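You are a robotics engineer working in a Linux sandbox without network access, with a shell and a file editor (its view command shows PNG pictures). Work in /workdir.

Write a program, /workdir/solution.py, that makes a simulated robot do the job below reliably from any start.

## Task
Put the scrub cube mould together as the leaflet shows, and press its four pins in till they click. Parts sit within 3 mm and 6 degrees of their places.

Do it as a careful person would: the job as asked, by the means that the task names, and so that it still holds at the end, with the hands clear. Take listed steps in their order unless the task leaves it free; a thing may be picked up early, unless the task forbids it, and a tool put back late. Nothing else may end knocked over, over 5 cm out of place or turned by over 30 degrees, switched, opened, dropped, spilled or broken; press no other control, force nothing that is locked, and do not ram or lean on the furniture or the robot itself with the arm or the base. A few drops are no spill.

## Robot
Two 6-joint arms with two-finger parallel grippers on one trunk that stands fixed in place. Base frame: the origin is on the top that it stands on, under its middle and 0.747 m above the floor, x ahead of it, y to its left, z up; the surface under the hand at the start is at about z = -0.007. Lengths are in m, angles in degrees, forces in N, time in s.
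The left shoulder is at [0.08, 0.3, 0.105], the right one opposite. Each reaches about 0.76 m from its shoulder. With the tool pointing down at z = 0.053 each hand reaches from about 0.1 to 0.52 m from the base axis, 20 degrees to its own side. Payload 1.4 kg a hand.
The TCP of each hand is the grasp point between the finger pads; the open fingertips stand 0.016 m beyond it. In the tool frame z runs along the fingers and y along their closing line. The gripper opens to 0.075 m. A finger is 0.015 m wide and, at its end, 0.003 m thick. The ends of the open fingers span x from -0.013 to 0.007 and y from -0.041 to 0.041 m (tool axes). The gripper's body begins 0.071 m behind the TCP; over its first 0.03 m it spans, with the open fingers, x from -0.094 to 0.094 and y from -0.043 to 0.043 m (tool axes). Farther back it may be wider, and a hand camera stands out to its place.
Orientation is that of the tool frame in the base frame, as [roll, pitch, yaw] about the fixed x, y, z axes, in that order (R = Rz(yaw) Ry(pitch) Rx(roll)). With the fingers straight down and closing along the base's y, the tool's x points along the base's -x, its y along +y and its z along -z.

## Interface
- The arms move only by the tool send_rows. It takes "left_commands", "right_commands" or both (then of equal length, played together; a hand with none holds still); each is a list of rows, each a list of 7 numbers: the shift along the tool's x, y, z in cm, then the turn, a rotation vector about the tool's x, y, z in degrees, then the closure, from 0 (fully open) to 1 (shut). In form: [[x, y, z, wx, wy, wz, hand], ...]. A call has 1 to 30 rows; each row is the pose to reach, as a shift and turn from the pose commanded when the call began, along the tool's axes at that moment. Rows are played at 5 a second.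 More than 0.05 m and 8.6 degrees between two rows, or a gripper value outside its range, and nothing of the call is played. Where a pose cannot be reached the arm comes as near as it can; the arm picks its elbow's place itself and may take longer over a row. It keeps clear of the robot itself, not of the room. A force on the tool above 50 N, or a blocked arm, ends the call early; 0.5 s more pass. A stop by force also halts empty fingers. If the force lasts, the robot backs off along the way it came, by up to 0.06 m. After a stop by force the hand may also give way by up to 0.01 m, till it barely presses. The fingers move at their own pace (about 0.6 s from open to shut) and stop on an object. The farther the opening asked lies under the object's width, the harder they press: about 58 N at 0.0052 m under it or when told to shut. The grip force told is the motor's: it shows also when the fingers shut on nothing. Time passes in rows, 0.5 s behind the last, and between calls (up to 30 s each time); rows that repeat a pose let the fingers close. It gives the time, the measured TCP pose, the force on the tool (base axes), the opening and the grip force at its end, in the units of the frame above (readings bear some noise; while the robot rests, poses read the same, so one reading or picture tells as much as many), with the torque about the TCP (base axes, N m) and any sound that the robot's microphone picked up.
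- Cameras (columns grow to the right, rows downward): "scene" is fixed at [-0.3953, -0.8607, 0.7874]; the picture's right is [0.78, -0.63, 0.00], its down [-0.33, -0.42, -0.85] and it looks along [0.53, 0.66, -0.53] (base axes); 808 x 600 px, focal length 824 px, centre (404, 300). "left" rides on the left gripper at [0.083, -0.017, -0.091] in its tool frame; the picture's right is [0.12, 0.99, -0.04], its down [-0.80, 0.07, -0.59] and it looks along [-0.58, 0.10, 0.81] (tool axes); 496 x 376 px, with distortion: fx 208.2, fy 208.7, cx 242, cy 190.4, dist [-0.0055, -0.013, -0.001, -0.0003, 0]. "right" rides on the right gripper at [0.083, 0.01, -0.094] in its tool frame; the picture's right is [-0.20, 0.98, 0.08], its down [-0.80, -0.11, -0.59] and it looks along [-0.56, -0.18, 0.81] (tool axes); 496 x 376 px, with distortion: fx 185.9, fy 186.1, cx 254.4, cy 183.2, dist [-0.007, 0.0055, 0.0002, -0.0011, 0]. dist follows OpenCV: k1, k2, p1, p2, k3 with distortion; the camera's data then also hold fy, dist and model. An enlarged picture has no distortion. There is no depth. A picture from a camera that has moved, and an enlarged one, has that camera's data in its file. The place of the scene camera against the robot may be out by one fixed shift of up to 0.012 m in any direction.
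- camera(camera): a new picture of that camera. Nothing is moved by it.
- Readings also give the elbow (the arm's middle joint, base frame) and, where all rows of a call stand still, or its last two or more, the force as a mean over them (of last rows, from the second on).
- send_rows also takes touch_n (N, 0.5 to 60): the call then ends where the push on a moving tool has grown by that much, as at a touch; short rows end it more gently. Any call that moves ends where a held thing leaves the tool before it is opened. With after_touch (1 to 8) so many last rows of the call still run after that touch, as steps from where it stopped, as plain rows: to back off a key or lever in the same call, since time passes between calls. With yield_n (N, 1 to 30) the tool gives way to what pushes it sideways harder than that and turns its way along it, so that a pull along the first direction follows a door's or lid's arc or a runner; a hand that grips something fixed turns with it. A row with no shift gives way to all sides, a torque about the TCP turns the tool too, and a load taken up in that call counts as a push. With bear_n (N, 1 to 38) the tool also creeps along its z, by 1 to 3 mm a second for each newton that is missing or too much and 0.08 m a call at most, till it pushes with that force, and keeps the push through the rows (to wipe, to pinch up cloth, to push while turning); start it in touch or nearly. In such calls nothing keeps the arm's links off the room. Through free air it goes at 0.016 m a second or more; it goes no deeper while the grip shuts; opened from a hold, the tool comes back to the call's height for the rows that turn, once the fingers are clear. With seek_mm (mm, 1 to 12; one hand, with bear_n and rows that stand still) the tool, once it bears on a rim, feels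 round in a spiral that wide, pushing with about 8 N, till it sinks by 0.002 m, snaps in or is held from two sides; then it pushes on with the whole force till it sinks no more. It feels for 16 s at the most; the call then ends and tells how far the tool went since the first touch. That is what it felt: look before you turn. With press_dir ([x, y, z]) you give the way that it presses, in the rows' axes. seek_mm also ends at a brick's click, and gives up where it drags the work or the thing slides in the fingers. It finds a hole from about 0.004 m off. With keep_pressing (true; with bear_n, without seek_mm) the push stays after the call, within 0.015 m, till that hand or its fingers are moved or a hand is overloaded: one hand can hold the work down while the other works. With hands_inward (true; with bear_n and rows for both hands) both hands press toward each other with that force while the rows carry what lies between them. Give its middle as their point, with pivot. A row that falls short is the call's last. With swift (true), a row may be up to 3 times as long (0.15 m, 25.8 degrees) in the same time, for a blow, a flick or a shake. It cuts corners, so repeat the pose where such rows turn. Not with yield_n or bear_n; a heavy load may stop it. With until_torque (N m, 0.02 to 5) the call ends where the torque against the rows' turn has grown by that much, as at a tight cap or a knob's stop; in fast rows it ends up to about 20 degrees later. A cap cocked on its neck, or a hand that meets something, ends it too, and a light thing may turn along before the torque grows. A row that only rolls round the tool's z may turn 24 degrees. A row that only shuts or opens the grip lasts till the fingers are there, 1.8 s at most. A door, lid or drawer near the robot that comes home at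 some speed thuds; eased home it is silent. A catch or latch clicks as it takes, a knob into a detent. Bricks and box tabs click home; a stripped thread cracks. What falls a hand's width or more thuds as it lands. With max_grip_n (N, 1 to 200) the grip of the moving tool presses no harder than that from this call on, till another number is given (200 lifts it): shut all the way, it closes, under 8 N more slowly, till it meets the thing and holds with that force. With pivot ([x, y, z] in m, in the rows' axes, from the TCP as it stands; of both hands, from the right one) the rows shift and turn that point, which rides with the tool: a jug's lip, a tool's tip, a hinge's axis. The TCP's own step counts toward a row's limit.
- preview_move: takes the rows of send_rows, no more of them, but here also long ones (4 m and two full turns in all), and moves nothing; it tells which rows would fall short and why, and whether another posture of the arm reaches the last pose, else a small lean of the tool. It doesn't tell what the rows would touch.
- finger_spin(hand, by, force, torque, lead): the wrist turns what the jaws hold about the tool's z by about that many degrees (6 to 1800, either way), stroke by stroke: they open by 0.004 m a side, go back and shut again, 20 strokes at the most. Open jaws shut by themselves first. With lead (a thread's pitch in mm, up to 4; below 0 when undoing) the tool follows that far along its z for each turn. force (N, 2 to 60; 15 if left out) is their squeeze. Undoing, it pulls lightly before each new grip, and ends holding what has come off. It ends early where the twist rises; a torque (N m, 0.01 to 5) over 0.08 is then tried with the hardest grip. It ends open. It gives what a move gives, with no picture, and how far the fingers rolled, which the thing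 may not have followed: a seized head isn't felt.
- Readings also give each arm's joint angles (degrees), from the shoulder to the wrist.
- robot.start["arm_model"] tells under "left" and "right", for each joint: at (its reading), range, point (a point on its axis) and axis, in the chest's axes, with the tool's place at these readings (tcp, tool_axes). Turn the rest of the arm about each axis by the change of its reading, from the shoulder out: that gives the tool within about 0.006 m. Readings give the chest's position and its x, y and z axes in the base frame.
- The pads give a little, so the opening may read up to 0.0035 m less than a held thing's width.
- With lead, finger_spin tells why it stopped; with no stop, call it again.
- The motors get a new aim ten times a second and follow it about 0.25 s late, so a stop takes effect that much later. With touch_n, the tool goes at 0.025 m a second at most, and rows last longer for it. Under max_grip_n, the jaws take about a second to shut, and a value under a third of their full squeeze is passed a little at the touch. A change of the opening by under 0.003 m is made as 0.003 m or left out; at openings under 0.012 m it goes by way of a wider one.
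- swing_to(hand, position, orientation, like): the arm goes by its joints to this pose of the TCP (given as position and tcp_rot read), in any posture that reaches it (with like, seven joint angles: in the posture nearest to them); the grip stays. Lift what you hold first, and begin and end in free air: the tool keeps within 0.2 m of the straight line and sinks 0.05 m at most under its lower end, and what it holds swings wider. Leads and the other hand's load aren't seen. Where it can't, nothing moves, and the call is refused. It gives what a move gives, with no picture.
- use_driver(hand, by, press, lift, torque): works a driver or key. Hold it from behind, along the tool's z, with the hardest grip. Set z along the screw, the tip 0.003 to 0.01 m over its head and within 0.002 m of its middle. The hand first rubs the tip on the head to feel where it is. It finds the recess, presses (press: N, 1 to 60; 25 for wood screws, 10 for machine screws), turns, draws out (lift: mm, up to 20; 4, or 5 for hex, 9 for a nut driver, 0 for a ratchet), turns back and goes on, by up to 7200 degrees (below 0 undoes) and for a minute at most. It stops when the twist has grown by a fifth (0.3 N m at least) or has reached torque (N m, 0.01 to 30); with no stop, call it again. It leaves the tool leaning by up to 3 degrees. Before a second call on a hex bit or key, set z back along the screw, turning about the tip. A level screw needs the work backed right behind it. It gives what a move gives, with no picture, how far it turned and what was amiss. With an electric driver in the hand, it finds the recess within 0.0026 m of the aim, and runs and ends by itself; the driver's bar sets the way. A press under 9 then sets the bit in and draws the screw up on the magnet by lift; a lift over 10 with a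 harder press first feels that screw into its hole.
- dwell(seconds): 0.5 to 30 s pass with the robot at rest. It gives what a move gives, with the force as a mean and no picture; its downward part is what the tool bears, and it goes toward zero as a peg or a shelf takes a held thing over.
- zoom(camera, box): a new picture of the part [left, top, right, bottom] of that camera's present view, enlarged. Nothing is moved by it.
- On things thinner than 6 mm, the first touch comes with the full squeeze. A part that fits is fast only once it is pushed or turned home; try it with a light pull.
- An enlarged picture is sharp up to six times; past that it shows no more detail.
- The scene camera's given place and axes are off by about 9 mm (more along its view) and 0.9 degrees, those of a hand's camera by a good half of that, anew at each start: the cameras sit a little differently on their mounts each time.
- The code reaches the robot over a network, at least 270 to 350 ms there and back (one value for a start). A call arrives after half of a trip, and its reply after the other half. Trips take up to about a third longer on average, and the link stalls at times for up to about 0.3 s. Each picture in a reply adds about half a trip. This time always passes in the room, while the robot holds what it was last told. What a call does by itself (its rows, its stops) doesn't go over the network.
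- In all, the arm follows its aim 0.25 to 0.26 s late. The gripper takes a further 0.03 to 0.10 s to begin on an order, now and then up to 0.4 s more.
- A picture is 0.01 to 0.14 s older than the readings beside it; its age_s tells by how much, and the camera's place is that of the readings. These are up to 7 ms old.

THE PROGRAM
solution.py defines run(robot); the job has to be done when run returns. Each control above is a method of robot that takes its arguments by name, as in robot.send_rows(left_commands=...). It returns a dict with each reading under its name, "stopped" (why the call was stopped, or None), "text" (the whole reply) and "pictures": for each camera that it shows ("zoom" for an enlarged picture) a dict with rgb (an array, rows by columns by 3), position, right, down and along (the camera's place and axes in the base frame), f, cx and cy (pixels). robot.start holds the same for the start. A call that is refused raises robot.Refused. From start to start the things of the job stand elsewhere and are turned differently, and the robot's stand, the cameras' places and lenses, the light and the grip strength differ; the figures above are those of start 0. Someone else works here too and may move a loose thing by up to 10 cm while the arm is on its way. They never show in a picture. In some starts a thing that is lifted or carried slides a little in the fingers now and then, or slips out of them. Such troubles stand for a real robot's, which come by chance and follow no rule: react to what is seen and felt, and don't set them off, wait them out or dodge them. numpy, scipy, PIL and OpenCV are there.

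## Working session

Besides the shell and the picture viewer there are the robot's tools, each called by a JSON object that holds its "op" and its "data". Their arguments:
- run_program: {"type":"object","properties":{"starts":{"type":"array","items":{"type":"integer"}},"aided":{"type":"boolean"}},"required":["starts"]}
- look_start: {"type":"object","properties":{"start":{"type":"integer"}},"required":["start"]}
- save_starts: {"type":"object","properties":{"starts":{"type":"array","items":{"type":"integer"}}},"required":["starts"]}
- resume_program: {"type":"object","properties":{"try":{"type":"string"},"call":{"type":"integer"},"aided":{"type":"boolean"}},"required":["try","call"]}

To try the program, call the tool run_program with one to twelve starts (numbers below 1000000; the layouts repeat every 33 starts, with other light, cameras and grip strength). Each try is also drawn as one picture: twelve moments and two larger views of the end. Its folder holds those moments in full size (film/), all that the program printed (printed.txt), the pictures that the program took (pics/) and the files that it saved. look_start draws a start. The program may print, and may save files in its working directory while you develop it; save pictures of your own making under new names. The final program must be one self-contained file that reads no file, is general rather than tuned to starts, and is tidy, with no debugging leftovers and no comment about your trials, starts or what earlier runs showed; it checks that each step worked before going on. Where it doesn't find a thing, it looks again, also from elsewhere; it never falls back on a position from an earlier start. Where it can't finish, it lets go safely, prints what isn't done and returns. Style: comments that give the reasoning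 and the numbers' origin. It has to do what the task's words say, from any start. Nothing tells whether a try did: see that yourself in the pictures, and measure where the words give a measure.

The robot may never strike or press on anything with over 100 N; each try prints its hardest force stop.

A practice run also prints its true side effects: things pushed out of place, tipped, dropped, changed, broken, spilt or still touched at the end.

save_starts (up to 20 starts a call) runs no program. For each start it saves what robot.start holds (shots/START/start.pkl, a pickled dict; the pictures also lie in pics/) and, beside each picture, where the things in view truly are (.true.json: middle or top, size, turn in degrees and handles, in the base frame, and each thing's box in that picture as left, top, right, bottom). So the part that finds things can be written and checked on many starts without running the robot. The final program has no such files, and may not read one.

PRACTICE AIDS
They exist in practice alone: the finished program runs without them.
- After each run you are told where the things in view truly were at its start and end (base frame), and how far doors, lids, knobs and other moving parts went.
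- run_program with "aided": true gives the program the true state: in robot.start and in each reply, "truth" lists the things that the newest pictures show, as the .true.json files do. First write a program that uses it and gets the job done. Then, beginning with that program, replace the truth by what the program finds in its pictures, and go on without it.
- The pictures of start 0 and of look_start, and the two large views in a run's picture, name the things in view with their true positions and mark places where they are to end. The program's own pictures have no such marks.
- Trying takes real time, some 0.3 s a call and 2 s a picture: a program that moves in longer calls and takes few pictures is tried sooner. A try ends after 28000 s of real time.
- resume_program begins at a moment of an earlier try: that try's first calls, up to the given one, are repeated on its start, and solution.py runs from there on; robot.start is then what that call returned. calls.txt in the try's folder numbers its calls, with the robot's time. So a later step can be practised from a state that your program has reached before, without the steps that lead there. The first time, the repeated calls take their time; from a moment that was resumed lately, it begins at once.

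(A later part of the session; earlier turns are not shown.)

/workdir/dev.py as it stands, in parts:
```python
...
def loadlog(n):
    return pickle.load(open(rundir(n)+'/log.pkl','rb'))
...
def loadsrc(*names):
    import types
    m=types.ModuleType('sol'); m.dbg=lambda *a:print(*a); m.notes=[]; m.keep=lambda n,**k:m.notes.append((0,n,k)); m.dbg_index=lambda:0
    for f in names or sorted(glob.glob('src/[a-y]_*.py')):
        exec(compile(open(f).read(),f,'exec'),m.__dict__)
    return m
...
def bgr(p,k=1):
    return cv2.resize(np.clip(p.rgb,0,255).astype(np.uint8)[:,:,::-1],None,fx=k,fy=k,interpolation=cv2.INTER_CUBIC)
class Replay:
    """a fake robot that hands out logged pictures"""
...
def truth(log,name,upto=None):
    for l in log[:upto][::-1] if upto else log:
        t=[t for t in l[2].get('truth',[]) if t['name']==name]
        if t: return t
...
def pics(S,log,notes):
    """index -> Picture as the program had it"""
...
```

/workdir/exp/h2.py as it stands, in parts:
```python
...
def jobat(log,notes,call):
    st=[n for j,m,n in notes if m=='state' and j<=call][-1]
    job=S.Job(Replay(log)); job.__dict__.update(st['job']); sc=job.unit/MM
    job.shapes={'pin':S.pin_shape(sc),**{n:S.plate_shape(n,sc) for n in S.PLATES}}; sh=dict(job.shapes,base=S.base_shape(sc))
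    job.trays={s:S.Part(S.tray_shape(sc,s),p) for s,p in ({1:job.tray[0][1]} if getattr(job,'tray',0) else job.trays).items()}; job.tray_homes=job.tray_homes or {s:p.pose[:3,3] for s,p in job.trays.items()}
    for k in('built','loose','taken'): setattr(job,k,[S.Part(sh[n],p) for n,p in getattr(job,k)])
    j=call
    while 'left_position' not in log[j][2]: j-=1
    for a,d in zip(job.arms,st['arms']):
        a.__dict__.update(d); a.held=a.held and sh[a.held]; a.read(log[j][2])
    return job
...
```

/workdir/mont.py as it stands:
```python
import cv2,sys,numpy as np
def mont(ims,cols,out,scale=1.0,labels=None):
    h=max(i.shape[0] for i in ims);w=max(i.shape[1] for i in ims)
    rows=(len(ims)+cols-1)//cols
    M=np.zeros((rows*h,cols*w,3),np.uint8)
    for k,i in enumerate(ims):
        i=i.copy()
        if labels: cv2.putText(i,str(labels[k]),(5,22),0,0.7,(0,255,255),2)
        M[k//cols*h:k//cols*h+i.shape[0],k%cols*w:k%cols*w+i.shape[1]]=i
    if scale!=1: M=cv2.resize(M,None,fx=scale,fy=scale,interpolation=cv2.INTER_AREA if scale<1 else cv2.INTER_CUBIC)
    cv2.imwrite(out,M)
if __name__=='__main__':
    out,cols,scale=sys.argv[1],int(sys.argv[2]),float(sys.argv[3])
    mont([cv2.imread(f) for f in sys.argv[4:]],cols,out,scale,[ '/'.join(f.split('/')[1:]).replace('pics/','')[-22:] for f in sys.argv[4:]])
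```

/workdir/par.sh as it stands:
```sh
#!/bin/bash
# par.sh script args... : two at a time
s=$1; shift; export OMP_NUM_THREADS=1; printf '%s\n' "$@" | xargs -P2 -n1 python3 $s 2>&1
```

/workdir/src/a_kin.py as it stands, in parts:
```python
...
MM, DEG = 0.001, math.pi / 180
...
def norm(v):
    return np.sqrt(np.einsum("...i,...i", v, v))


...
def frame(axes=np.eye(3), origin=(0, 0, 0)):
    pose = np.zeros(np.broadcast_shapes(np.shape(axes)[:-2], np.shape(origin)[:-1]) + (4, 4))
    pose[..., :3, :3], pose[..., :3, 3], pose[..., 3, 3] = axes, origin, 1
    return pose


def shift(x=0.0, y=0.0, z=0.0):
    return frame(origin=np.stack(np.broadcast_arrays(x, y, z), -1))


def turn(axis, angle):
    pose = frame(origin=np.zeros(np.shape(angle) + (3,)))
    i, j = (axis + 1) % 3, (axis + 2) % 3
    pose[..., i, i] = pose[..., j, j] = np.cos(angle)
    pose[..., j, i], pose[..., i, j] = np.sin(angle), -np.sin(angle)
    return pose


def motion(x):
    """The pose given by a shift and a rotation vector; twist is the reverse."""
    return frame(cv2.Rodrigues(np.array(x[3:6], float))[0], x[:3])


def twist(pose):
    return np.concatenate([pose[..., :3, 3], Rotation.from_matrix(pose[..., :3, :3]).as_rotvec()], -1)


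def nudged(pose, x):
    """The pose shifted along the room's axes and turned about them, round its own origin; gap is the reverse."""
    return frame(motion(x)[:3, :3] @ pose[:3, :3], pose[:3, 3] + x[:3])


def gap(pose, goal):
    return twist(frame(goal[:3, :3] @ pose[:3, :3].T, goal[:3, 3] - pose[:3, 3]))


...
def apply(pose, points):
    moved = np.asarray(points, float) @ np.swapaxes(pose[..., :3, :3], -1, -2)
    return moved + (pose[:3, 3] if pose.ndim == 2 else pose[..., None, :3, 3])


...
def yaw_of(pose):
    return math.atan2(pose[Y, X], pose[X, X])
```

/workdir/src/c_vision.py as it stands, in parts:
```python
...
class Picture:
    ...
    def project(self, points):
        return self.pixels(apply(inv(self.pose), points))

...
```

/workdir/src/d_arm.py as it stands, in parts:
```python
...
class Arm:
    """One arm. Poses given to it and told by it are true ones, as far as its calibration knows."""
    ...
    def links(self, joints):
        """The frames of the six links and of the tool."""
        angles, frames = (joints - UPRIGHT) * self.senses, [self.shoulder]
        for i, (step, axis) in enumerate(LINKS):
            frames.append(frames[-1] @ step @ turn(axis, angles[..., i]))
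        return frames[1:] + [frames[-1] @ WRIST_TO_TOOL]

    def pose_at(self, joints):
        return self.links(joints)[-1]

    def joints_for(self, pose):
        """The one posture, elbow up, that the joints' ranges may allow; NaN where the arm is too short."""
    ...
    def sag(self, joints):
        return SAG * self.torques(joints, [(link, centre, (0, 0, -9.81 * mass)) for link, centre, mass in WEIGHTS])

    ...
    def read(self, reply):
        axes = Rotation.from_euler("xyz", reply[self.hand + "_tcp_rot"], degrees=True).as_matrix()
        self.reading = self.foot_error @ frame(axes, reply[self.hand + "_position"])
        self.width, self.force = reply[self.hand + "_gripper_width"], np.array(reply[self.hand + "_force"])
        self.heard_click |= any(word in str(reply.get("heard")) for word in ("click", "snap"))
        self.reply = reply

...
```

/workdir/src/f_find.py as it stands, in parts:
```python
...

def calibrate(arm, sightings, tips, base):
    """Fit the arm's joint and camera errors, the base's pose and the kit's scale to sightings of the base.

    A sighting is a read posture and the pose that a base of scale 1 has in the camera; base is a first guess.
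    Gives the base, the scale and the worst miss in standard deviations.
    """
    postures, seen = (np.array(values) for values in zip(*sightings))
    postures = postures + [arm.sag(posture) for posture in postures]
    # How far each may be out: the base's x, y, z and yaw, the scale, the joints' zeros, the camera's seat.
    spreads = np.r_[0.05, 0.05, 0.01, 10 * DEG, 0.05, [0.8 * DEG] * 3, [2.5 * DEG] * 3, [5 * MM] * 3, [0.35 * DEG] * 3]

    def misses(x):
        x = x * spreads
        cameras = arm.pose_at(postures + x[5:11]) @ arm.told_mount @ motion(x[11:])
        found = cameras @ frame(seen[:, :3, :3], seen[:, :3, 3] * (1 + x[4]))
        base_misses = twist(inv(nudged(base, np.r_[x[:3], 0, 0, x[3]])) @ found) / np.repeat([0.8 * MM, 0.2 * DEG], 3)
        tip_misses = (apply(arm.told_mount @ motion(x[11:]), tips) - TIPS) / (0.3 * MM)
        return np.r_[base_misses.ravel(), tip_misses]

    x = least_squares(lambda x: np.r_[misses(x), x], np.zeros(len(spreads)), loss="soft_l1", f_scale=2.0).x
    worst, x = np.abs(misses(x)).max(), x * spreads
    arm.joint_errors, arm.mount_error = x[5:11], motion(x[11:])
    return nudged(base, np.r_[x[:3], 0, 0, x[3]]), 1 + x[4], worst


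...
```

View /workdir/v/show.png

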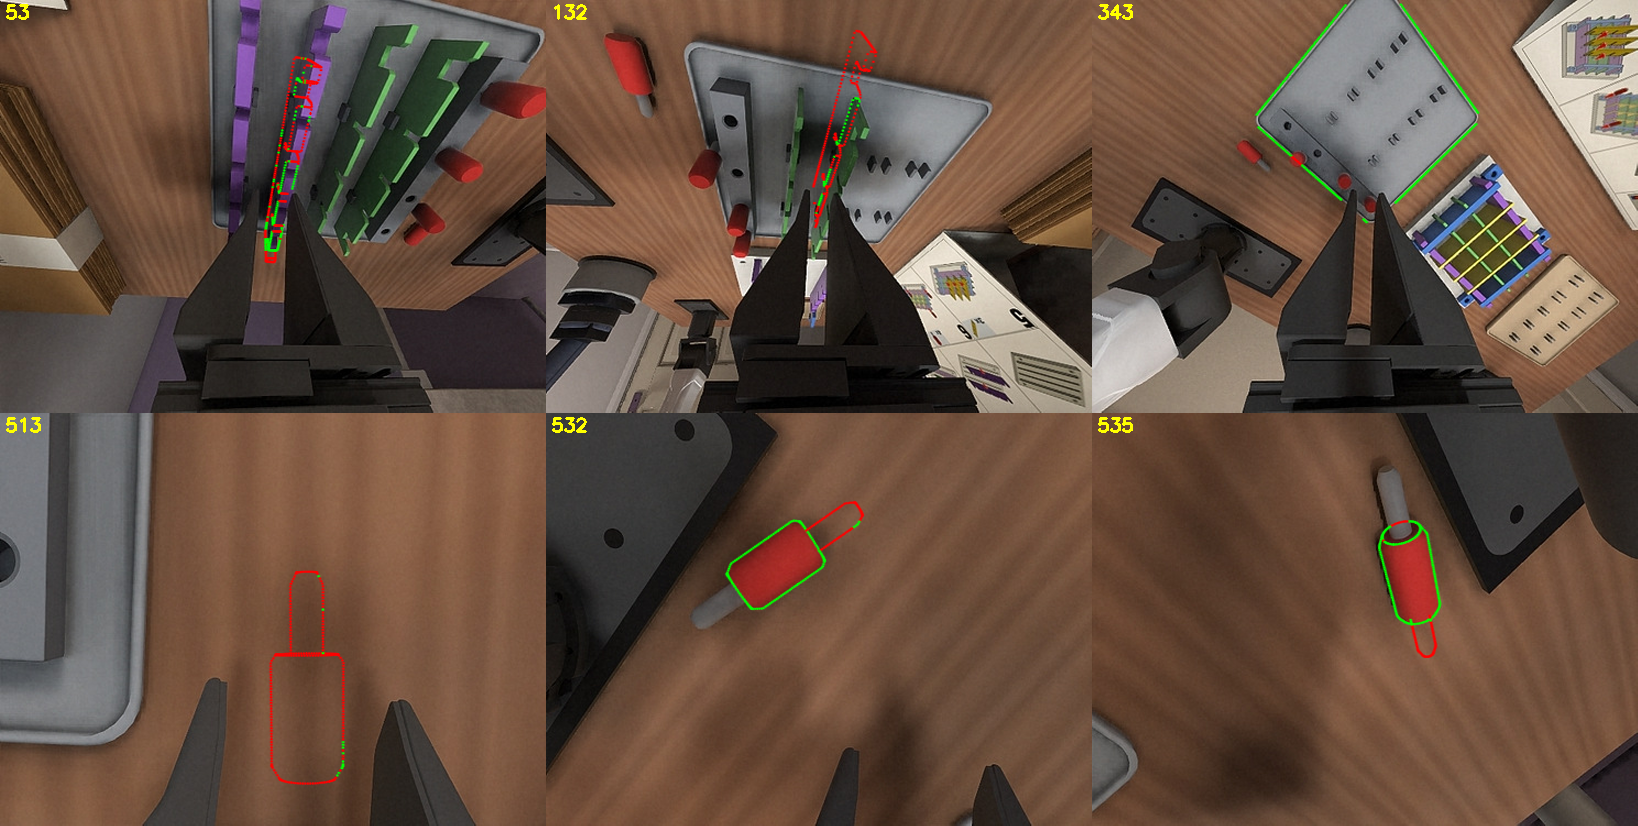

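```bash
cd /workdir && cat > exp/c5.py <<'E'
import sys,os; sys.path.insert(0,'.')
from dev import *
for run in sys.argv[1:]:
    try: log,notes=loadlog(run)
    except Exception: continue
    t=truth(log,'mould base'); c={n['hand']:n for j,m,n in notes if m=='calib'}
    if t and len(c)==2:
        st=dict(log[0][2]); pickle.dump((c,t[0],[('start',{},st)]),open('/tmp/cal_%s.pkl'%run.split('start')[1],'wb'))
E
./par.sh exp/c5.py $(ls -d runs/01[5-9]* runs/02*) | tail -3; cat > exp/c6.py <<'E'
import sys; sys.path.insert(0,'.')
from dev import *
S=loadsrc(); np.set_printoptions(precision=1); MM=S.MM; DEG=S.DEG
for f in sorted(glob.glob('/tmp/cal_*.pkl'),key=lambda f:int(f[9:-4])):
    c,t,log=pickle.load(open(f,'rb')); o=[]
    for h in('left','right'):
        n=c[h]; tr=np.r_[t['centre'][:2],t['foot_top_z'][1]]
        o.append('%s %4.1f je %s'%(((n['base'][:3,3]-tr)/MM).round().astype(int),(S.yaw_of(n['base'])/DEG-t['yaw']+90)%180-90,n['je'][1:]/DEG))
    print('%2s y%4d %-55s| %s'%(f[9:-4],tr[1]/MM,*o))
E
python3 exp/c6.py
```

```text
 0 y -15 [ 3 -3 -4]  0.0 je [-0.4  0.2 -1.1 -0.3  2.2]          | [-6 -1  2]  0.8 je [-0.2 -0.4  1.6  0.1 -3.2]
 1 y  15 [16 -3 -4] -0.7 je [-0.4  0.  -4.1 -0.   2.6]          | [-10   3  -2] -0.0 je [-0.5  0.7  1.8 -0.1  0.6]
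 2 y  53 [ 1  3 -4]  0.1 je [-0.1 -0.1 -0.   2.   0.9]          | [ 4 -3 -6] -0.1 je [-0.5  0.3 -1.   1.6 -3.3]
 3 y  17 [-3 -2 -8] -1.1 je [-0.2  0.9 -0.7 -0.6 -0.6]          | [25  4 -8]  0.7 je [-0.5  0.2 -6.7 -0.7  0.6]
 4 y  76 [-7  2 -1]  0.3 je [-0.3 -0.2  2.1  1.7 -0.6]          | [11  4 -8]  1.1 je [ 0.   0.7 -3.7 -0.1  1.1]
 5 y  95 [-10  -5  -4] -0.4 je [-0.1  0.5  1.5 -1.4  1.3]       | [ 6 -3 -6]  0.1 je [-0.3  0.5 -1.4  1.8 -1.4]
 6 y -17 [1 2 0] -0.2 je [-0.5 -0.1 -0.4  0.9  0.5]             | [-6  5  2]  1.5 je [-0.2 -0.5  0.7 -2.2 -1.9]
 7 y 173 [-7 -7  1] -1.5 je [-0.1 -1.3  2.  -3.4 -1.1]          | [ 3 -2 -2] -0.0 je [-0.5 -0.2 -1.1  0.1 -2.8]
 8 y 112 [-11   1  -4]  0.3 je [ 0.   0.4  2.2 -0.4 -3. ]       | [18  2 -9]  0.5 je [-0.3  0.3 -4.8  0.6  0.3]
 9 y 121 [12 -2 -6] -0.4 je [-0.3 -0.2 -2.9 -0.7 -1.4]          | [-3  3 -5]  1.1 je [-0.3  0.8 -0.7 -0.9 -0.8]
10 y 127 [-15  -1   0] -1.0 je [-0.4 -0.7  3.4 -0.3  0.3]       | [-1  5 -4]  0.4 je [-0.5  0.1 -0.8 -1.3  0.7]
11 y  75 [-9  2  1]  0.1 je [-0.7  0.3  1.7  1.7  1.5]          | [-6 -1 -3] -0.1 je [-0.7  0.1  1.5  1.1 -0.2]
12 y -23 [-2 -4 -5] -1.6 je [ 0.1  0.4 -0.9 -2.  -1.3]          | [-3  1 -3]  0.1 je [-0.1 -0.1  0.2  0.2 -1.5]
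13 y  -2 [-9  3  0] -0.9 je [-0.2 -0.4  2.3  0.9 -0.9]          | [-20  -1   2] -0.3 je [ 0.3  0.4  4.6  0.5 -4. ]
14 y 208 [ 5 -1 -3] -0.1 je [ 0.  -1.3 -0.3  0.4  1. ]          | [-4 -2 -3]  0.2 je [ 0.3 -0.1  0.7  1.1 -2.2]
15 y  50 [ 1  3 -4]  0.0 je [-0.2  0.1 -0.2  2.  -0.3]          | [-6  2 -2]  0.2 je [-0.4 -0.3  1.5 -0.7  0.1]
16 y  55 [ 3 -5 -2] -1.5 je [ 0.  -0.8 -1.  -1.   0.8]          | [  5  -1 -10]  0.3 je [-0.2  1.4 -2.6  1.7  1.3]
17 y  36 [-4 -2 -2] -0.7 je [-0.5  0.4  0.3 -0.4  1.1]          | [-24  -3   2] -0.2 je [-0.4 -0.2  5.8  0.5 -3. ]
18 y  36 [14  4 -4] -0.2 je [-0.7  0.1 -3.1  1.5 -4.6]          | [ 2 -1 -5] -0.7 je [-0.6  0.4 -0.7  1.5  1.9]
19 y   3 [-7 -1 -8] -0.7 je [-0.1  1.8 -0.1  1.4  4.5]          | [-5 -2 -2]  0.5 je [-0.6  0.6  0.4  0.4 -2.5]
20 y  34 [ 9 -4 -3] -0.4 je [-0.5 -0.2 -2.6 -0.8  0.9]          | [-8  1 -3]  0.5 je [-0.6  0.8  0.4 -1.  -2.6]
21 y -33 [ 3  3 -1] -0.5 je [-0.5  0.  -0.6  1.  -1.4]          | [ 2 -2 -4] -0.1 je [-0.2  0.1 -0.5  1.8  0.1]
22 y -14 [-26  -5   0] -1.0 je [ 0.3  0.5  4.6 -1.4  0.8]       | [ 4  3 -4]  0.4 je [-0.1 -0.  -1.3  0.3  2. ]
23 y  61 [ 5 -4 -2] -1.3 je [-0.2 -0.2 -1.9 -1.7 -1.8]          | [ 6 -2 -6]  0.2 je [-0.3  0.3 -1.5  1.1 -0.8]
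24 y 216 [-3 -4 -3] -0.9 je [-0.2 -0.7  1.3 -1.1  1. ]          | [-14   7  -2]  0.6 je [ 0.2 -0.4  1.5 -3.  -1.7]
25 y  26 [ 1  1 -3] -0.2 je [-0.3 -0.1 -0.1  0.7 -1. ]          | [ 2  1 -2]  0.3 je [-0.5  0.5 -1.4  0.6  2.2]
26 y 191 [-13   1   1] -0.1 je [-0.4 -1.1  3.9  1.1  1.3]       | [-11   8   0]  0.6 je [-0.2  0.2  0.7 -3.1 -0.4]
27 y  31 [15 -1 -6]  0.1 je [-0.4 -0.1 -3.6  1.   1.3]          | [-4  2 -5]  0.7 je [-0.2  0.3 -0.3 -1.2 -2.2]
28 y  12 [-5  0 -4] -1.2 je [-0.3  0.2  0.3 -0.2 -4. ]          | [-5 -6 -2]  0.2 je [-0.4  0.3  0.8  1.5 -5.3]
29 y 118 [22  3 -8]  0.4 je [-1.1  0.6 -6.1  1.1 -1.3]          | [-6 -5 -2] -0.4 je [-0.7  0.5  2.2  2.9 -0.6]
30 y 224 [-12  -1   0] -0.6 je [-0.1 -0.3  2.7  1.1  3.8]       | [  4 -10   1] -1.1 je [-1.2 -0.1  0.3  3.3 -4. ]
31 y -15 [-4 -3 -4] -1.0 je [ 0.1  0.4  0.1 -0.7 -2.2]          | [11  2 -5]  0.6 je [-0.2 -0.3 -2.8 -0.   0. ]
32 y  96 [ 6 -5 -1] -0.8 je [-0.4 -0.5 -1.6 -1.8  0.2]          | [-1 -5 -2] -0.7 je [-0.5  0.5  0.5  2.8  1.2]
36 y  17 [-2 -2 -3] -1.0 je [-0.1  0.2 -0.1 -0.5 -0.7]          | [24  5 -7]  0.6 je [-0.5  0.1 -6.7 -0.9  0.7]
37 y  76 [-7  2 -5]  0.8 je [-0.3  1.3  0.9  1.8 -0.1]          | [ 9  4 -8]  1.5 je [-0.3  0.7 -3.5 -0.5  0.9]
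43 y 127 [-16  -1   0] -1.0 je [-0.5 -0.4  3.2 -0.3  0.3]       | [-1  4 -5]  0.4 je [-0.5  0.3 -0.8 -1.3  0.1]
46 y  -2 [-9  3  2] -1.0 je [-0.3 -0.4  2.4  0.8 -1.4]          | [-21  -1  -2]  0.4 je [ 0.2  0.9  4.2  0.3 -4.4]
```

```bash
cd /workdir && cat > exp/c7.py <<'E'
import sys; sys.path.insert(0,'exp')
from h2 import *
DEG=S.DEG; ims=[]
for arg in sys.argv[1:]:
    run,*calls=arg.split(':'); log,notes=loadlog('runs/'+run); P=pics(S,log,[n for n in notes if str(n[0]) in calls])
    m=log[0][2]['arm_model']; print(run,np.array(m['left']['point'])[:2]/MM,np.array(m['right']['point'])[0]/MM)
    a=S.Arm(Replay(log),'left'); print(' fk-reading',(a.pose_at(np.array(log[0][2]['left_joint angles'])[S.JOINTS]*DEG)-a.reading)[:3,3]/MM)
    for c in map(int,calls):
        job=jobat(log,notes,c); p=P[c]; im=bgr(p,1.4)
        for a in job.arms:
            print('  shoulder',a.shoulder[:3,3]/MM)
            for sh,col in((a.shoulder,(0,255,0)),):
                pts=S.apply(sh,[(-.04,-.11,0),(.04,-.11,0),(.04,.11,0),(-.04,.11,0)]); pts[:,2]=job.table+.02
                cv2.polylines(im,[np.int32(p.project(pts)*1.4)],True,col,1)
        ims.append(im)
mont(ims,len(ims),'v/show.png',1)
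E
python3 exp/c7.py 027_start22:343 027_start24:294
```

```text
027_start22 [[ 60.  300.  -40.9]
 [ 80.  299.8   0. ]] [  60.  -300.   -40.9]
 fk-reading [-0.2 -0.   0.2]
  shoulder [ 71.  300.8 102.9]
  shoulder [  41.5 -300.5  107.3]
027_start24 [[ 60.  300.  -40.9]
 [ 69.3 317.7   0. ]] [  60.  -300.   -40.9]
 fk-reading [0.2 0.2 0.2]
  shoulder [ 53.3 302.6 104.9]
  shoulder [  58.7 -302.7  104.7]
```

View /workdir/v/show.png

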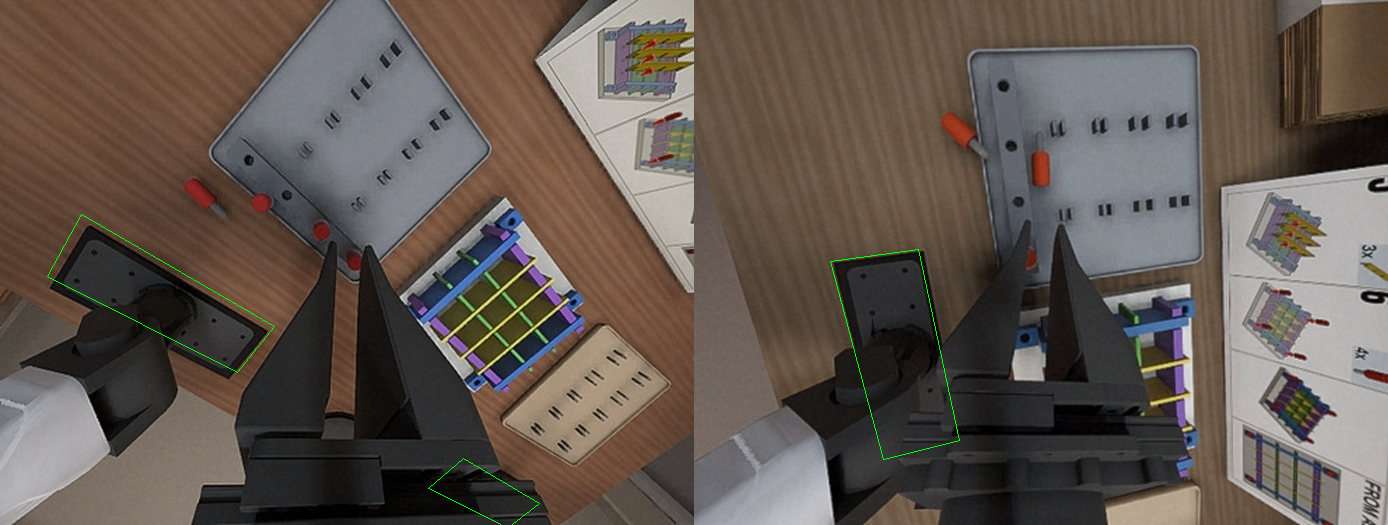

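```bash
cd /workdir && cat > exp/c8.py <<'E'
import sys; sys.path.insert(0,'exp')
from h2 import *
DEG=S.DEG; U=np.repeat([MM,DEG],3)
log,notes=loadlog('runs/027_start22'); a=S.Arm(Replay(log),'left')
for i in (0,30,48,52,67,342,512,533):
    while 'left_position' not in log[i][2]: i-=1
    a.read(log[i][2]); q=np.array(log[i][2]['left_joint angles'])[S.JOINTS]; print(i,q,S.gap(a.reading,a.pose_at(q*DEG))/U)
R=[]
for f in sorted(glob.glob('/tmp/cal_*.pkl'),key=lambda f:int(f[9:-4])):
    c,t,log=pickle.load(open(f,'rb'))
    for h in('left','right'):
        n=c[h]; tr=np.r_[t['centre'][:2],t['foot_top_z'][1]]; a=S.Arm(Replay(log),h); a.joint_errors=n['je']
        e=(n['base'][:3,3]-tr); d=S.gap(a.reading,a.pose)[:3]; yaw=((S.yaw_of(n['base'])/DEG-t['yaw']+90)%180-90)*DEG
        R.append(np.r_[e,e-d,e-d-np.cross((0,0,yaw),tr-a.reading[:3,3])]/MM)
R=np.array(R); print(R[::2].mean(0),R[1::2].mean(0)); print(R[::2].std(0),R[1::2].std(0)); print(abs(R-R.mean(0)).max(0))
E
python3 exp/c8.py
```

```text
0 [ 0.4 25.6 77.1 78.  89.6  0.4] [-0.2 -0.   0.2  0.   0.  -0. ]
30 [53.9 14.5 82.9 73.3 91.  -4.8] [ 0.  -0.1  0.2 -0.1 -0.   0. ]
48 [  76.   -49.9  133.    80.3  126.4 -108.8] [-0.2  0.4 -0.1  0.   0.   0. ]
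52 [  4.9   9.3 101.7  62.5  91.9  87.2] [ 0.3 -0.   0.1  0.  -0.   0. ]
67 [ 33.4  19.2  75.   79.7 113.8 -88.3] [-0.3 -0.3  0.4 -0.1 -0.1 -0. ]
342 [ 53.8 -24.4 114.4  81.2 113.2 -97.7] [ 0.2  0.  -0.2  0.   0.  -0. ]
512 [-50.3   3.1 128.   71.1  76.   24.7] [ 0.1 -0.   0.3 -0.  -0.  -0. ]
533 [ -3.6 -18.1 117.6  84.4 116.5  34.2] [-0.1  0.3  0.1  0.1  0.1 -0. ]
[-1.7 -0.9 -2.7 -0.3 -0.5  0.3  2.4 -1.2  0.3] [-0.7  0.4 -3.5  0.3  1.8  0.5  2.   2.4  0.5]
[9.8 2.8 2.7 3.1 3.3 1.7 2.1 3.7 1.7] [10.6  3.8  3.1  2.8  1.1  1.7  2.4  1.2  1.7]
[25.8  9.4  6.7 14.  12.1  4.5  6.3 12.5  4.5]
```

```bash
cd /workdir && cat > exp/c9.py <<'E'
import sys; sys.path.insert(0,'exp')
from h2 import *
from numpy.linalg import inv
DEG=S.DEG; ims=[]
for run in sys.argv[1:]:
    log,notes=loadlog('runs/'+run); t=truth(log,'mould base')[0]; first=[j for j,m,n in notes if m=='state'][1]
    off=S.shift(*(jobat(log,notes,first).base[:3,3]-np.r_[t['centre'][:2],t['foot_top_z'][1]])); c=[]
    for j,m,n in notes:
        if m=='pic' and j>first and n['hand']=='left' and log[j][1]['box'][2]-log[j][1]['box'][0]>490:
            q=S.apply(inv(n['pose']),(.06,.3,.13)); c.append((np.hypot(q[0],q[1]+.3*q[2])/max(q[2],1e-3),j))
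    for _,j in sorted(c)[:1]+sorted(c)[3:4]:
        job=jobat(log,notes,j); p=pics(S,log,[n for n in notes if n[0]==j])[j]; im=bgr(p,1.0); im=cv2.convertScaleAbs(im,alpha=1.6); a=job.arms[0]
        L=a.links(a.joints); pose=a.pose; print(run,j,a.shoulder[:3,3]/MM,off[:3,3]/MM)
        a.shoulder=off@inv(a.foot_error)@a.shoulder; L2=a.links(a.joints_for(pose))
        for l,col in((L,(0,0,255)),(L2,(0,255,0))):
            pts=np.array([S.apply(l[0],(0,0,-.09)),l[0][:3,3],l[1][:3,3],S.apply(l[1],(0,0,.15))]); cv2.polylines(im,[np.int32(p.project(pts))],False,col,2)
        ims.append(im)
mont(ims,len(ims),'v/show.png',1)
E
python3 exp/c9.py 027_start22 026_start29
```

```text
027_start22 673 [ 71.  300.8 102.9] [-10.6  -1.   -2.2]
027_start22 71 [ 71.  300.8 102.9] [-10.6  -1.   -2.2]
026_start29 59 [ 47.1 297.6 108.3] [ 7.5 -1.4 -4.9]
026_start29 148 [ 47.1 297.6 108.3] [ 7.5 -1.4 -4.9]
```

View /workdir/v/show.png

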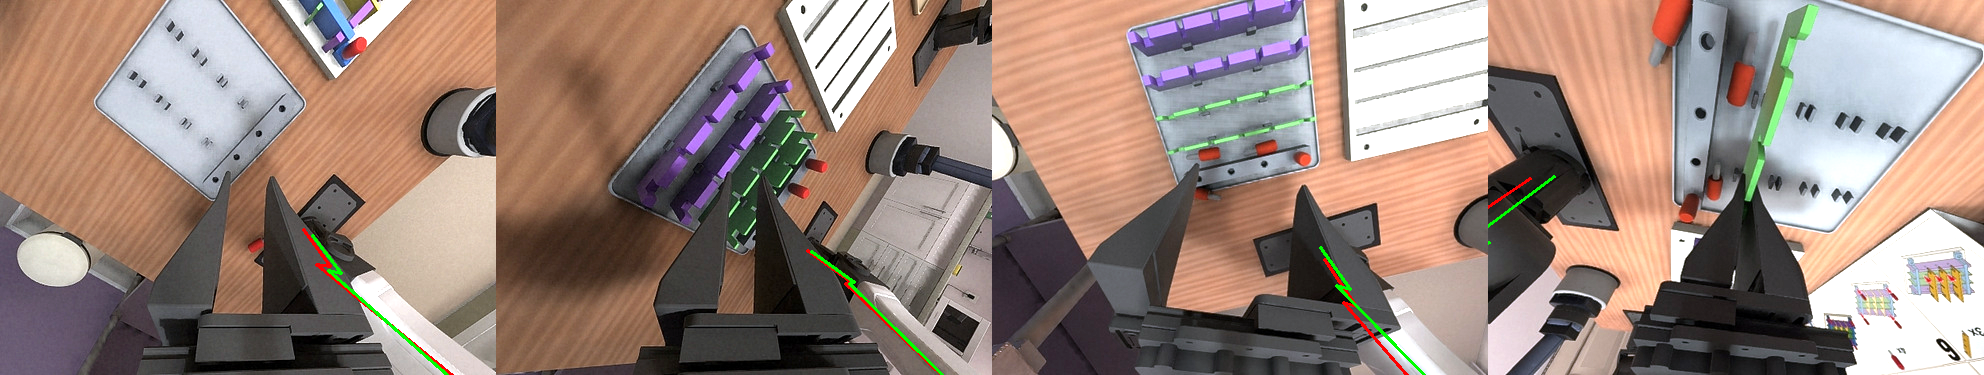

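```bash
cd /workdir && cat > exp/c10.py <<'E'
"""collect tray sightings: (reading, tray in camera)"""
import sys; sys.path.insert(0,'exp')
from h2 import *
from numpy.linalg import inv
for run in sys.argv[1:]:
    try: log,notes=loadlog(run)
    except Exception: continue
    P={j:n for j,m,n in notes if m=='pic'}; F={}; out=[]; T={}; Ts=[]
    for l in log:
        for t in l[2].get('truth',[]): T[t['name']]=t
        Ts.append(dict(T))
    for j,m,n in notes:
        if m=='fit' and n['members'][0][0] in('tray','base') and len(n['uv']) and j>48:
            sc=sum(u[2].sum() for u in n['uv'])/max(1,sum(len(u[2]) for u in n['uv'])); k=(n['uv'][0][0],n['members'][0][0])
            if sc>max(.85,F.get(k,(0,))[0]) and sum(u[2].sum() for u in n['uv'])>200: F[k]=(sc,n)
    A={h:S.Arm(Replay(log),h) for h in('left','right')}
    for (i,name),(sc,n) in F.items():
        h=P[i]['hand']; d=log[i][2]['pictures']['zoom']; told=S.frame(S.Rotation.from_matrix(np.c_[d['right'],d['down'],d['along']]).as_matrix(),d['position'])
        t=Ts[i].get('mould base' if name=='base' else 'mould side tray')
        if t: out.append((i,h,name,told@inv(A[h].told_mount),inv(P[i]['pose'])@n['guess']@S.motion(n['x']),t))
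    c={n['hand']:n for j,m,n in notes if m=='calib'}
    if len(c)==2: pickle.dump((c,truth(log,'mould base')[0],[('start',{},log[0][2])],out),open('/tmp/sig_%s.pkl'%run[5:],'wb'))
E
./par.sh exp/c10.py runs/02[67]* runs/023_start{8,17} runs/024_start20; cat > exp/c11.py <<'E'
import sys; sys.path.insert(0,'exp')
from h2 import *
from numpy.linalg import inv
from scipy.optimize import least_squares
DEG=S.DEG
def true(a,model,R,je,sh,sag):
    if model=='P': return S.shift(*sh)@a.pose_at(a.joints_for(R)+je+sag)
    return a.pose_at(a.joints_for(S.shift(*sh)@R)+je+sag)
for f in sys.argv[1:]:
    c,t,log,out=pickle.load(open(f,'rb'))
    for h in('left','right'):
        n=c[h]; a=S.Arm(Replay(log),h); R0=a.reading; R=np.array([R0]+[a.pose_at(q) for q,_ in n['sightings']]); seen=np.array([s for _,s in n['sightings']]); line=''
        base=S.shift(*n['base'][:2,3],.014)@S.turn(2,S.yaw_of(n['base'])); tr=np.r_[t['centre'][:2],t['foot_top_z'][1]]
        sp=np.r_[0.05,0.05,0.01,10*DEG,0.05,[0.8*DEG]*3,[2.5*DEG]*3,[5*MM]*3,[0.35*DEG]*3,[.02]*3]
        for model in 'PQ':
            x=np.zeros(20)
            for it in range(2):
                sg=lambda R,x:np.array([a.sag(q) for q in a.joints_for(S.shift(*x[17:]*(model=='Q'))@R)]); sag=sg(R,x*sp)
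                def misses(x):
                    x=x*sp; T=true(a,model,R,x[5:11],x[17:],sag); cam=T[1:]@a.told_mount@S.motion(x[11:17])
                    found=cam@S.frame(seen[:,:3,:3],seen[:,:3,3]*(1+x[4]))
                    bm=S.twist(inv(S.nudged(base,np.r_[x[:3],0,0,x[3]]))@found)/np.repeat([.8*MM,.2*DEG],3)
                    return np.r_[bm.ravel(),(S.apply(a.told_mount@S.motion(x[11:17]),n['tips'])-S.TIPS)/(.3*MM),(T[0]-R0)[:3,3]/(2*MM)]
                r=least_squares(lambda x:np.r_[misses(x),x],x,loss='soft_l1',f_scale=2.0); x=r.x
            x=x*sp; line+=' | %s c%5.1f base %-11s'%(model,r.cost,((base[:3,3]+x[:3]-tr)/MM).round().astype(int))
            for name in('base','tray'):
                o=[v for v in out if v[1]==h and v[2]==name]
                if not o: continue
                RR=np.array([v[3] for v in o]); T=true(a,model,RR,x[5:11],x[17:],sg(RR,x))@a.told_mount@S.motion(x[11:17])@np.array([v[4] for v in o])
                e=S.norm(T[:,:2,3]-[v[5]['centre'][:2] for v in o]-(base[:2,3]+x[:2]-tr[:2]))/MM; line+=' %s %4.1f %4.1f'%(name[0],np.sqrt(np.mean(e**2)),e.max())
        print('%-11s'%f[9:-4],h[0],'sh%4.0f'%(x[17]/MM),line)
E
./par.sh exp/c11.py /tmp/sig_*.pkl | sort -k2,2 -s
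```

```text
    self._update_fun()
    ~~~~~~~~~~~~~~~~^^
             ~~~~~~~~~~~~~~~~^^^^^^^^^^^^^^^^^
                         ~~~~~~~~^^^
           ~~~~~~^^^^^^^^^^^^^^^^^^^^^^^^^^^^^^
                                   ~~~~~~^^^
    bm=S.twist(inv(S.nudged(base,np.r_[x[:3],0,0,x[3]]))@found)/np.repeat([.8*MM,.2*DEG],3)
       ~~~~~~~^^^^^^^^^^^^^^^^^^^^^^^^^^^^^^^^^^^^^^^^^^^^^^^^^
                                             ~~~~~~~~~~~~~~~~~~~~^^^^^^^^^^^^^^^^^^^
               ~~~~~~^^^^^^^^^^^^^^^^^^^^^^^^
    self._update_fun()
    ~~~~~~~~~~~~~~~~^^
             ~~~~~~~~~~~~~~~~^^^^^^^^^^^^^^^^^
                         ~~~~~~~~^^^
           ~~~~~~^^^^^^^^^^^^^^^^^^^^^^^^^^^^^^
                                   ~~~~~~^^^
    bm=S.twist(inv(S.nudged(base,np.r_[x[:3],0,0,x[3]]))@found)/np.repeat([.8*MM,.2*DEG],3)
       ~~~~~~~^^^^^^^^^^^^^^^^^^^^^^^^^^^^^^^^^^^^^^^^^^^^^^^^^
                                             ~~~~~~~~~~~~~~~~~~~~^^^^^^^^^^^^^^^^^^^
               ~~~~~~^^^^^^^^^^^^^^^^^^^^^^^^
023_start8  l sh   9  | P c 32.5 base [ 1 -1  0]  b  2.2  3.6 | Q c 36.0 base [-4  1  0]  b  2.3  3.6
026_start1  l sh -15  | P c 39.6 base [ 1 -1  1]  b  1.7  4.0 t  2.4  4.9 | Q c 38.8 base [ 6 -5  0]  b  1.9  4.4 t  6.2 12.6
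026_start2  l sh   1  | P c 29.3 base [ 3 -2  0]  b  1.9  3.4 t  5.0  9.2 | Q c 29.4 base [ 0 -1  0]  b  1.9  3.2 t  4.2  7.3
026_start5  l sh   8  | P c 22.7 base [0 0 0]     b  2.3  5.9 t  4.9  4.9 | Q c 24.7 base [-2  1  0]  b  2.3  5.8 t  4.8  4.8
026_start6  l sh  -0  | P c 35.9 base [1 0 2]     b  2.5  5.2 t  1.8  2.6 | Q c 35.8 base [1 0 2]     b  2.5  5.1 t  1.6  2.3
023_start8  r sh -17  | P c 24.8 base [ 2  3 -1]  b  1.2  1.3 | Q c 24.5 base [ 0  3 -1]  b  1.3  1.4
026_start1  r sh  11  | P c 22.3 base [2 2 0]     b  1.3  3.1 | Q c 22.1 base [2 3 0]     b  1.3  3.1
026_start2  r sh  -1  | P c 23.2 base [ 2  4 -2]  b  3.0  4.7 | Q c 23.4 base [ 1  3 -2]  b  3.0  4.7
026_start5  r sh  -2  | P c 27.5 base [3 3 0]     b  1.5  2.6 | Q c 27.6 base [2 2 0]     b  1.5  2.6
026_start6  r sh   1  | P c 45.1 base [-3  0  3]  b  2.3  4.4 | Q c 45.5 base [-4  0  3]  b  2.4  4.5
  File "/workdir/exp/c11.py", line 24, in <module>
  File "/workdir/exp/c11.py", line 24, in <lambda>
  File "/workdir/exp/c11.py", line 22, in misses
  File "/workdir/exp/c11.py", line 24, in <module>
  File "/workdir/exp/c11.py", line 24, in <lambda>
  File "/workdir/exp/c11.py", line 22, in misses
  File "scipy/spatial/transform/_rotation.pyx", line 1159, in scipy.spatial.transform._rotation.Rotation.from_matrix
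  File "scipy/spatial/transform/_rotation.pyx", line 1159, in scipy.spatial.transform._rotation.Rotation.from_matrix
  File "src/a_kin.py", line 62, in twist
  File "src/a_kin.py", line 62, in twist
Traceback (most recent call last):
Traceback (most recent call last):
numpy/linalg/_linalg.py:2431: RuntimeWarning: invalid value encountered in det
numpy/linalg/_linalg.py:2431: RuntimeWarning: invalid value encountered in det
numpy.linalg.LinAlgError: SVD did not converge
numpy.linalg.LinAlgError: SVD did not converge
    return func(*args, **kwargs)
    return func(*args, **kwargs)
        fun, jac, x0, f0, J0, ftol, xtol, gtol, max_nfev, x_scale,
        fun, jac, x0, f0, J0, ftol, xtol, gtol, max_nfev, x_scale,
023_start17 l sh   4  | P c 17.4 base [0 0 1]     b  1.8  2.0 | Q c 17.4 base [-1  0  1]  b  1.8  2.1
024_start20 l sh -10  | P c 18.9 base [ 0 -1  0]  b  1.8  3.6 | Q c 19.0 base [ 3 -4  0]  b  1.8  3.4
026_start27 l sh -11  | P c 24.5 base [ 2 -3 -2]  b  2.0  3.4 t  3.5  4.3 | Q c 29.1 base [ 7 -4 -2]  b  1.9  3.5 t  6.3  8.4
026_start29 l sh -19  | P c 39.9 base [ 0 -1 -3]  b  3.6 12.0 t  3.3  3.3 | Q c 41.7 base [ 5 -5 -4]  b  4.1 13.7 t  5.6  5.6
027_start22 l sh  23  | P c 36.5 base [-3  0  3]  b  1.6  2.4 t  7.7 18.2 | Q c 35.9 base [-3 -1  3]  b  1.5  2.6 t  6.1 12.0
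027_start23 l sh  -8  | P c 32.9 base [-2 -1  3]  b  2.1  4.5 t  2.2  2.2 | Q c 32.8 base [ 1 -3  2]  b  2.0  3.9 t  2.9  2.9
027_start24 l sh  -5  | P c 16.4 base [-3  2 -2]  b  1.3  2.4 t  3.4 10.6 | Q c 16.0 base [-8  1 -1]  b  1.3  2.3 t  4.8 11.0
027_start25 l sh   1  | P c 24.9 base [ 1 -2  0]  b  2.2  4.0 t  2.2  2.2 | Q c 24.6 base [ 2 -2  0]  b  2.3  4.2 t  2.0  2.0
027_start26 l sh   9  | P c 26.7 base [-4 13 -3]  b  1.6  3.2 t  4.3  4.3 | Q c 26.0 base [-4 12 -4]  b  1.6  3.3 t  6.0  6.0
027_start28 l sh   4  | P c 36.1 base [-2 -3 -1]  b  2.7  4.9 t  3.7  4.3 | Q c 36.0 base [-3 -2 -1]  b  2.7  4.9 t  4.8  5.4
027_start30 l sh   8  | P c 30.5 base [-4 11  2]  b  1.5  3.3 t  4.0  5.4 | Q c 27.7 base [-5 10  1]  b  1.5  5.8 t  5.1  6.7
027_start32 l sh  -6  | P c 20.3 base [-1  0  1]  b  0.9  1.6 t  2.7  7.2 | Q c 21.1 base [ 2 -2  0]  b  0.8  1.3 t  3.3  6.1
027_start36 l sh   1  | P c 39.3 base [-1 -1  2]  b  2.6  5.8 t  4.3  7.7 | Q c 39.3 base [-5  1  2]  b  2.6  5.8 t  5.0  6.7
027_start37 l sh   9  | P c 26.7 base [ 4 -3  1]  b  3.7  8.2 t  5.8  5.8 | Q c 27.1 base [-2  0  0]  b  3.8  8.3 t  5.5  5.5
027_start43 l sh  10  | P c 45.2 base [-2  0 -2]  b  1.5  3.1 t  5.1  5.9 | Q c 50.2 base [-10   4  -2] b  1.2  3.0 t  9.4 10.7
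027_start46 l sh  10  | P c 39.1 base [1 0 1]     b  2.3  4.4 t  2.4  3.5 | Q c 40.2 base [-1  0  1]  b  2.2  4.0 t  2.5  3.4
                 gtol, max_nfev, x_scale, loss_function, tr_solver,
                 gtol, max_nfev, x_scale, loss_function, tr_solver,
    return np.atleast_1d(self.fun(x))
    return np.atleast_1d(self.fun(x))
    return np.concatenate([pose[..., :3, 3], Rotation.from_matrix(pose[..., :3, :3]).as_rotvec()], -1)
    return np.concatenate([pose[..., :3, 3], Rotation.from_matrix(pose[..., :3, :3]).as_rotvec()], -1)
023_start17 r sh  25  | P c 13.4 base [ 1  1 -1]  | Q c 12.0 base [ 2  3 -2] 
024_start20 r sh   6  | P c 22.2 base [-1  0  1]  b  1.2  2.4 | Q c 22.2 base [-2  0  1]  b  1.3  2.5
026_start27 r sh   1  | P c 28.2 base [-2  1  0]  b  1.5  3.5 | Q c 28.2 base [-2  1  0]  b  1.6  3.6
026_start29 r sh  12  | P c 23.1 base [ 6  4 -1]  b  1.6  2.8 | Q c 22.5 base [ 7  5 -1]  b  1.6  2.6
027_start22 r sh  -4  | P c 42.3 base [1 2 1]     b  1.8  3.3 | Q c 41.8 base [3 3 1]     b  1.8  3.3
027_start23 r sh  -4  | P c 25.6 base [2 2 0]     b  1.8  3.0 | Q c 25.3 base [2 2 0]     b  1.8  3.0
027_start25 r sh  -2  | P c 33.7 base [1 1 3]     b  1.6  3.1 | Q c 33.6 base [1 1 3]     b  1.6  3.1
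027_start26 r sh   5  | P c 21.6 base [-6 -1  3]  b  1.2  1.6 | Q c 22.4 base [-5  0  3]  b  1.1  1.5
027_start28 r sh   6  | P c 42.1 base [1 2 1]     b  1.7  4.0 | Q c 41.4 base [1 2 1]     b  1.6  3.9
027_start32 r sh   6  | P c 31.3 base [4 2 1]     b  1.6  3.3 t  5.0  7.0 | Q c 30.8 base [5 2 1]     b  1.6  3.2 t  4.9  6.7
027_start36 r sh -24  | P c 56.0 base [-2  2  0]  b  1.6  2.8 | Q c 52.8 base [ 4  5 -1]  b  1.4  2.8
027_start37 r sh -10  | P c 38.4 base [-1  2  1]  b  1.9  3.2 | Q c 37.7 base [-1  2  1]  b  1.9  3.3
027_start43 r sh  -1  | P c 21.8 base [-2  1 -1]  b  1.1  1.9 | Q c 21.6 base [-3  1 -1]  b  1.2  1.9
027_start46 r sh  21  | P c 60.5 base [1 3 3]     b  2.5  4.6 | Q c 59.8 base [-2  4  2]  b  2.9  5.3
    u, s, vh = gufunc(a, signature=signature)
    u, s, vh = gufunc(a, signature=signature)
    return self.f(x, *self.args, **self.kwargs)
    return self.f(x, *self.args, **self.kwargs)
        loss_function, tr_solver, tr_options, verbose, callback=callback)
        loss_function, tr_solver, tr_options, verbose, callback=callback)
    return trf_no_bounds(
    return trf_no_bounds(
                 tr_options.copy(), verbose, callback=callback_wrapped)
                 tr_options.copy(), verbose, callback=callback_wrapped)
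    r=least_squares(lambda x:np.r_[misses(x),x],x,loss='soft_l1',f_scale=2.0); x=r.x
    r=least_squares(lambda x:np.r_[misses(x),x],x,loss='soft_l1',f_scale=2.0); x=r.x
    r=least_squares(lambda x:np.r_[misses(x),x],x,loss='soft_l1',f_scale=2.0); x=r.x
    r=least_squares(lambda x:np.r_[misses(x),x],x,loss='soft_l1',f_scale=2.0); x=r.x
```

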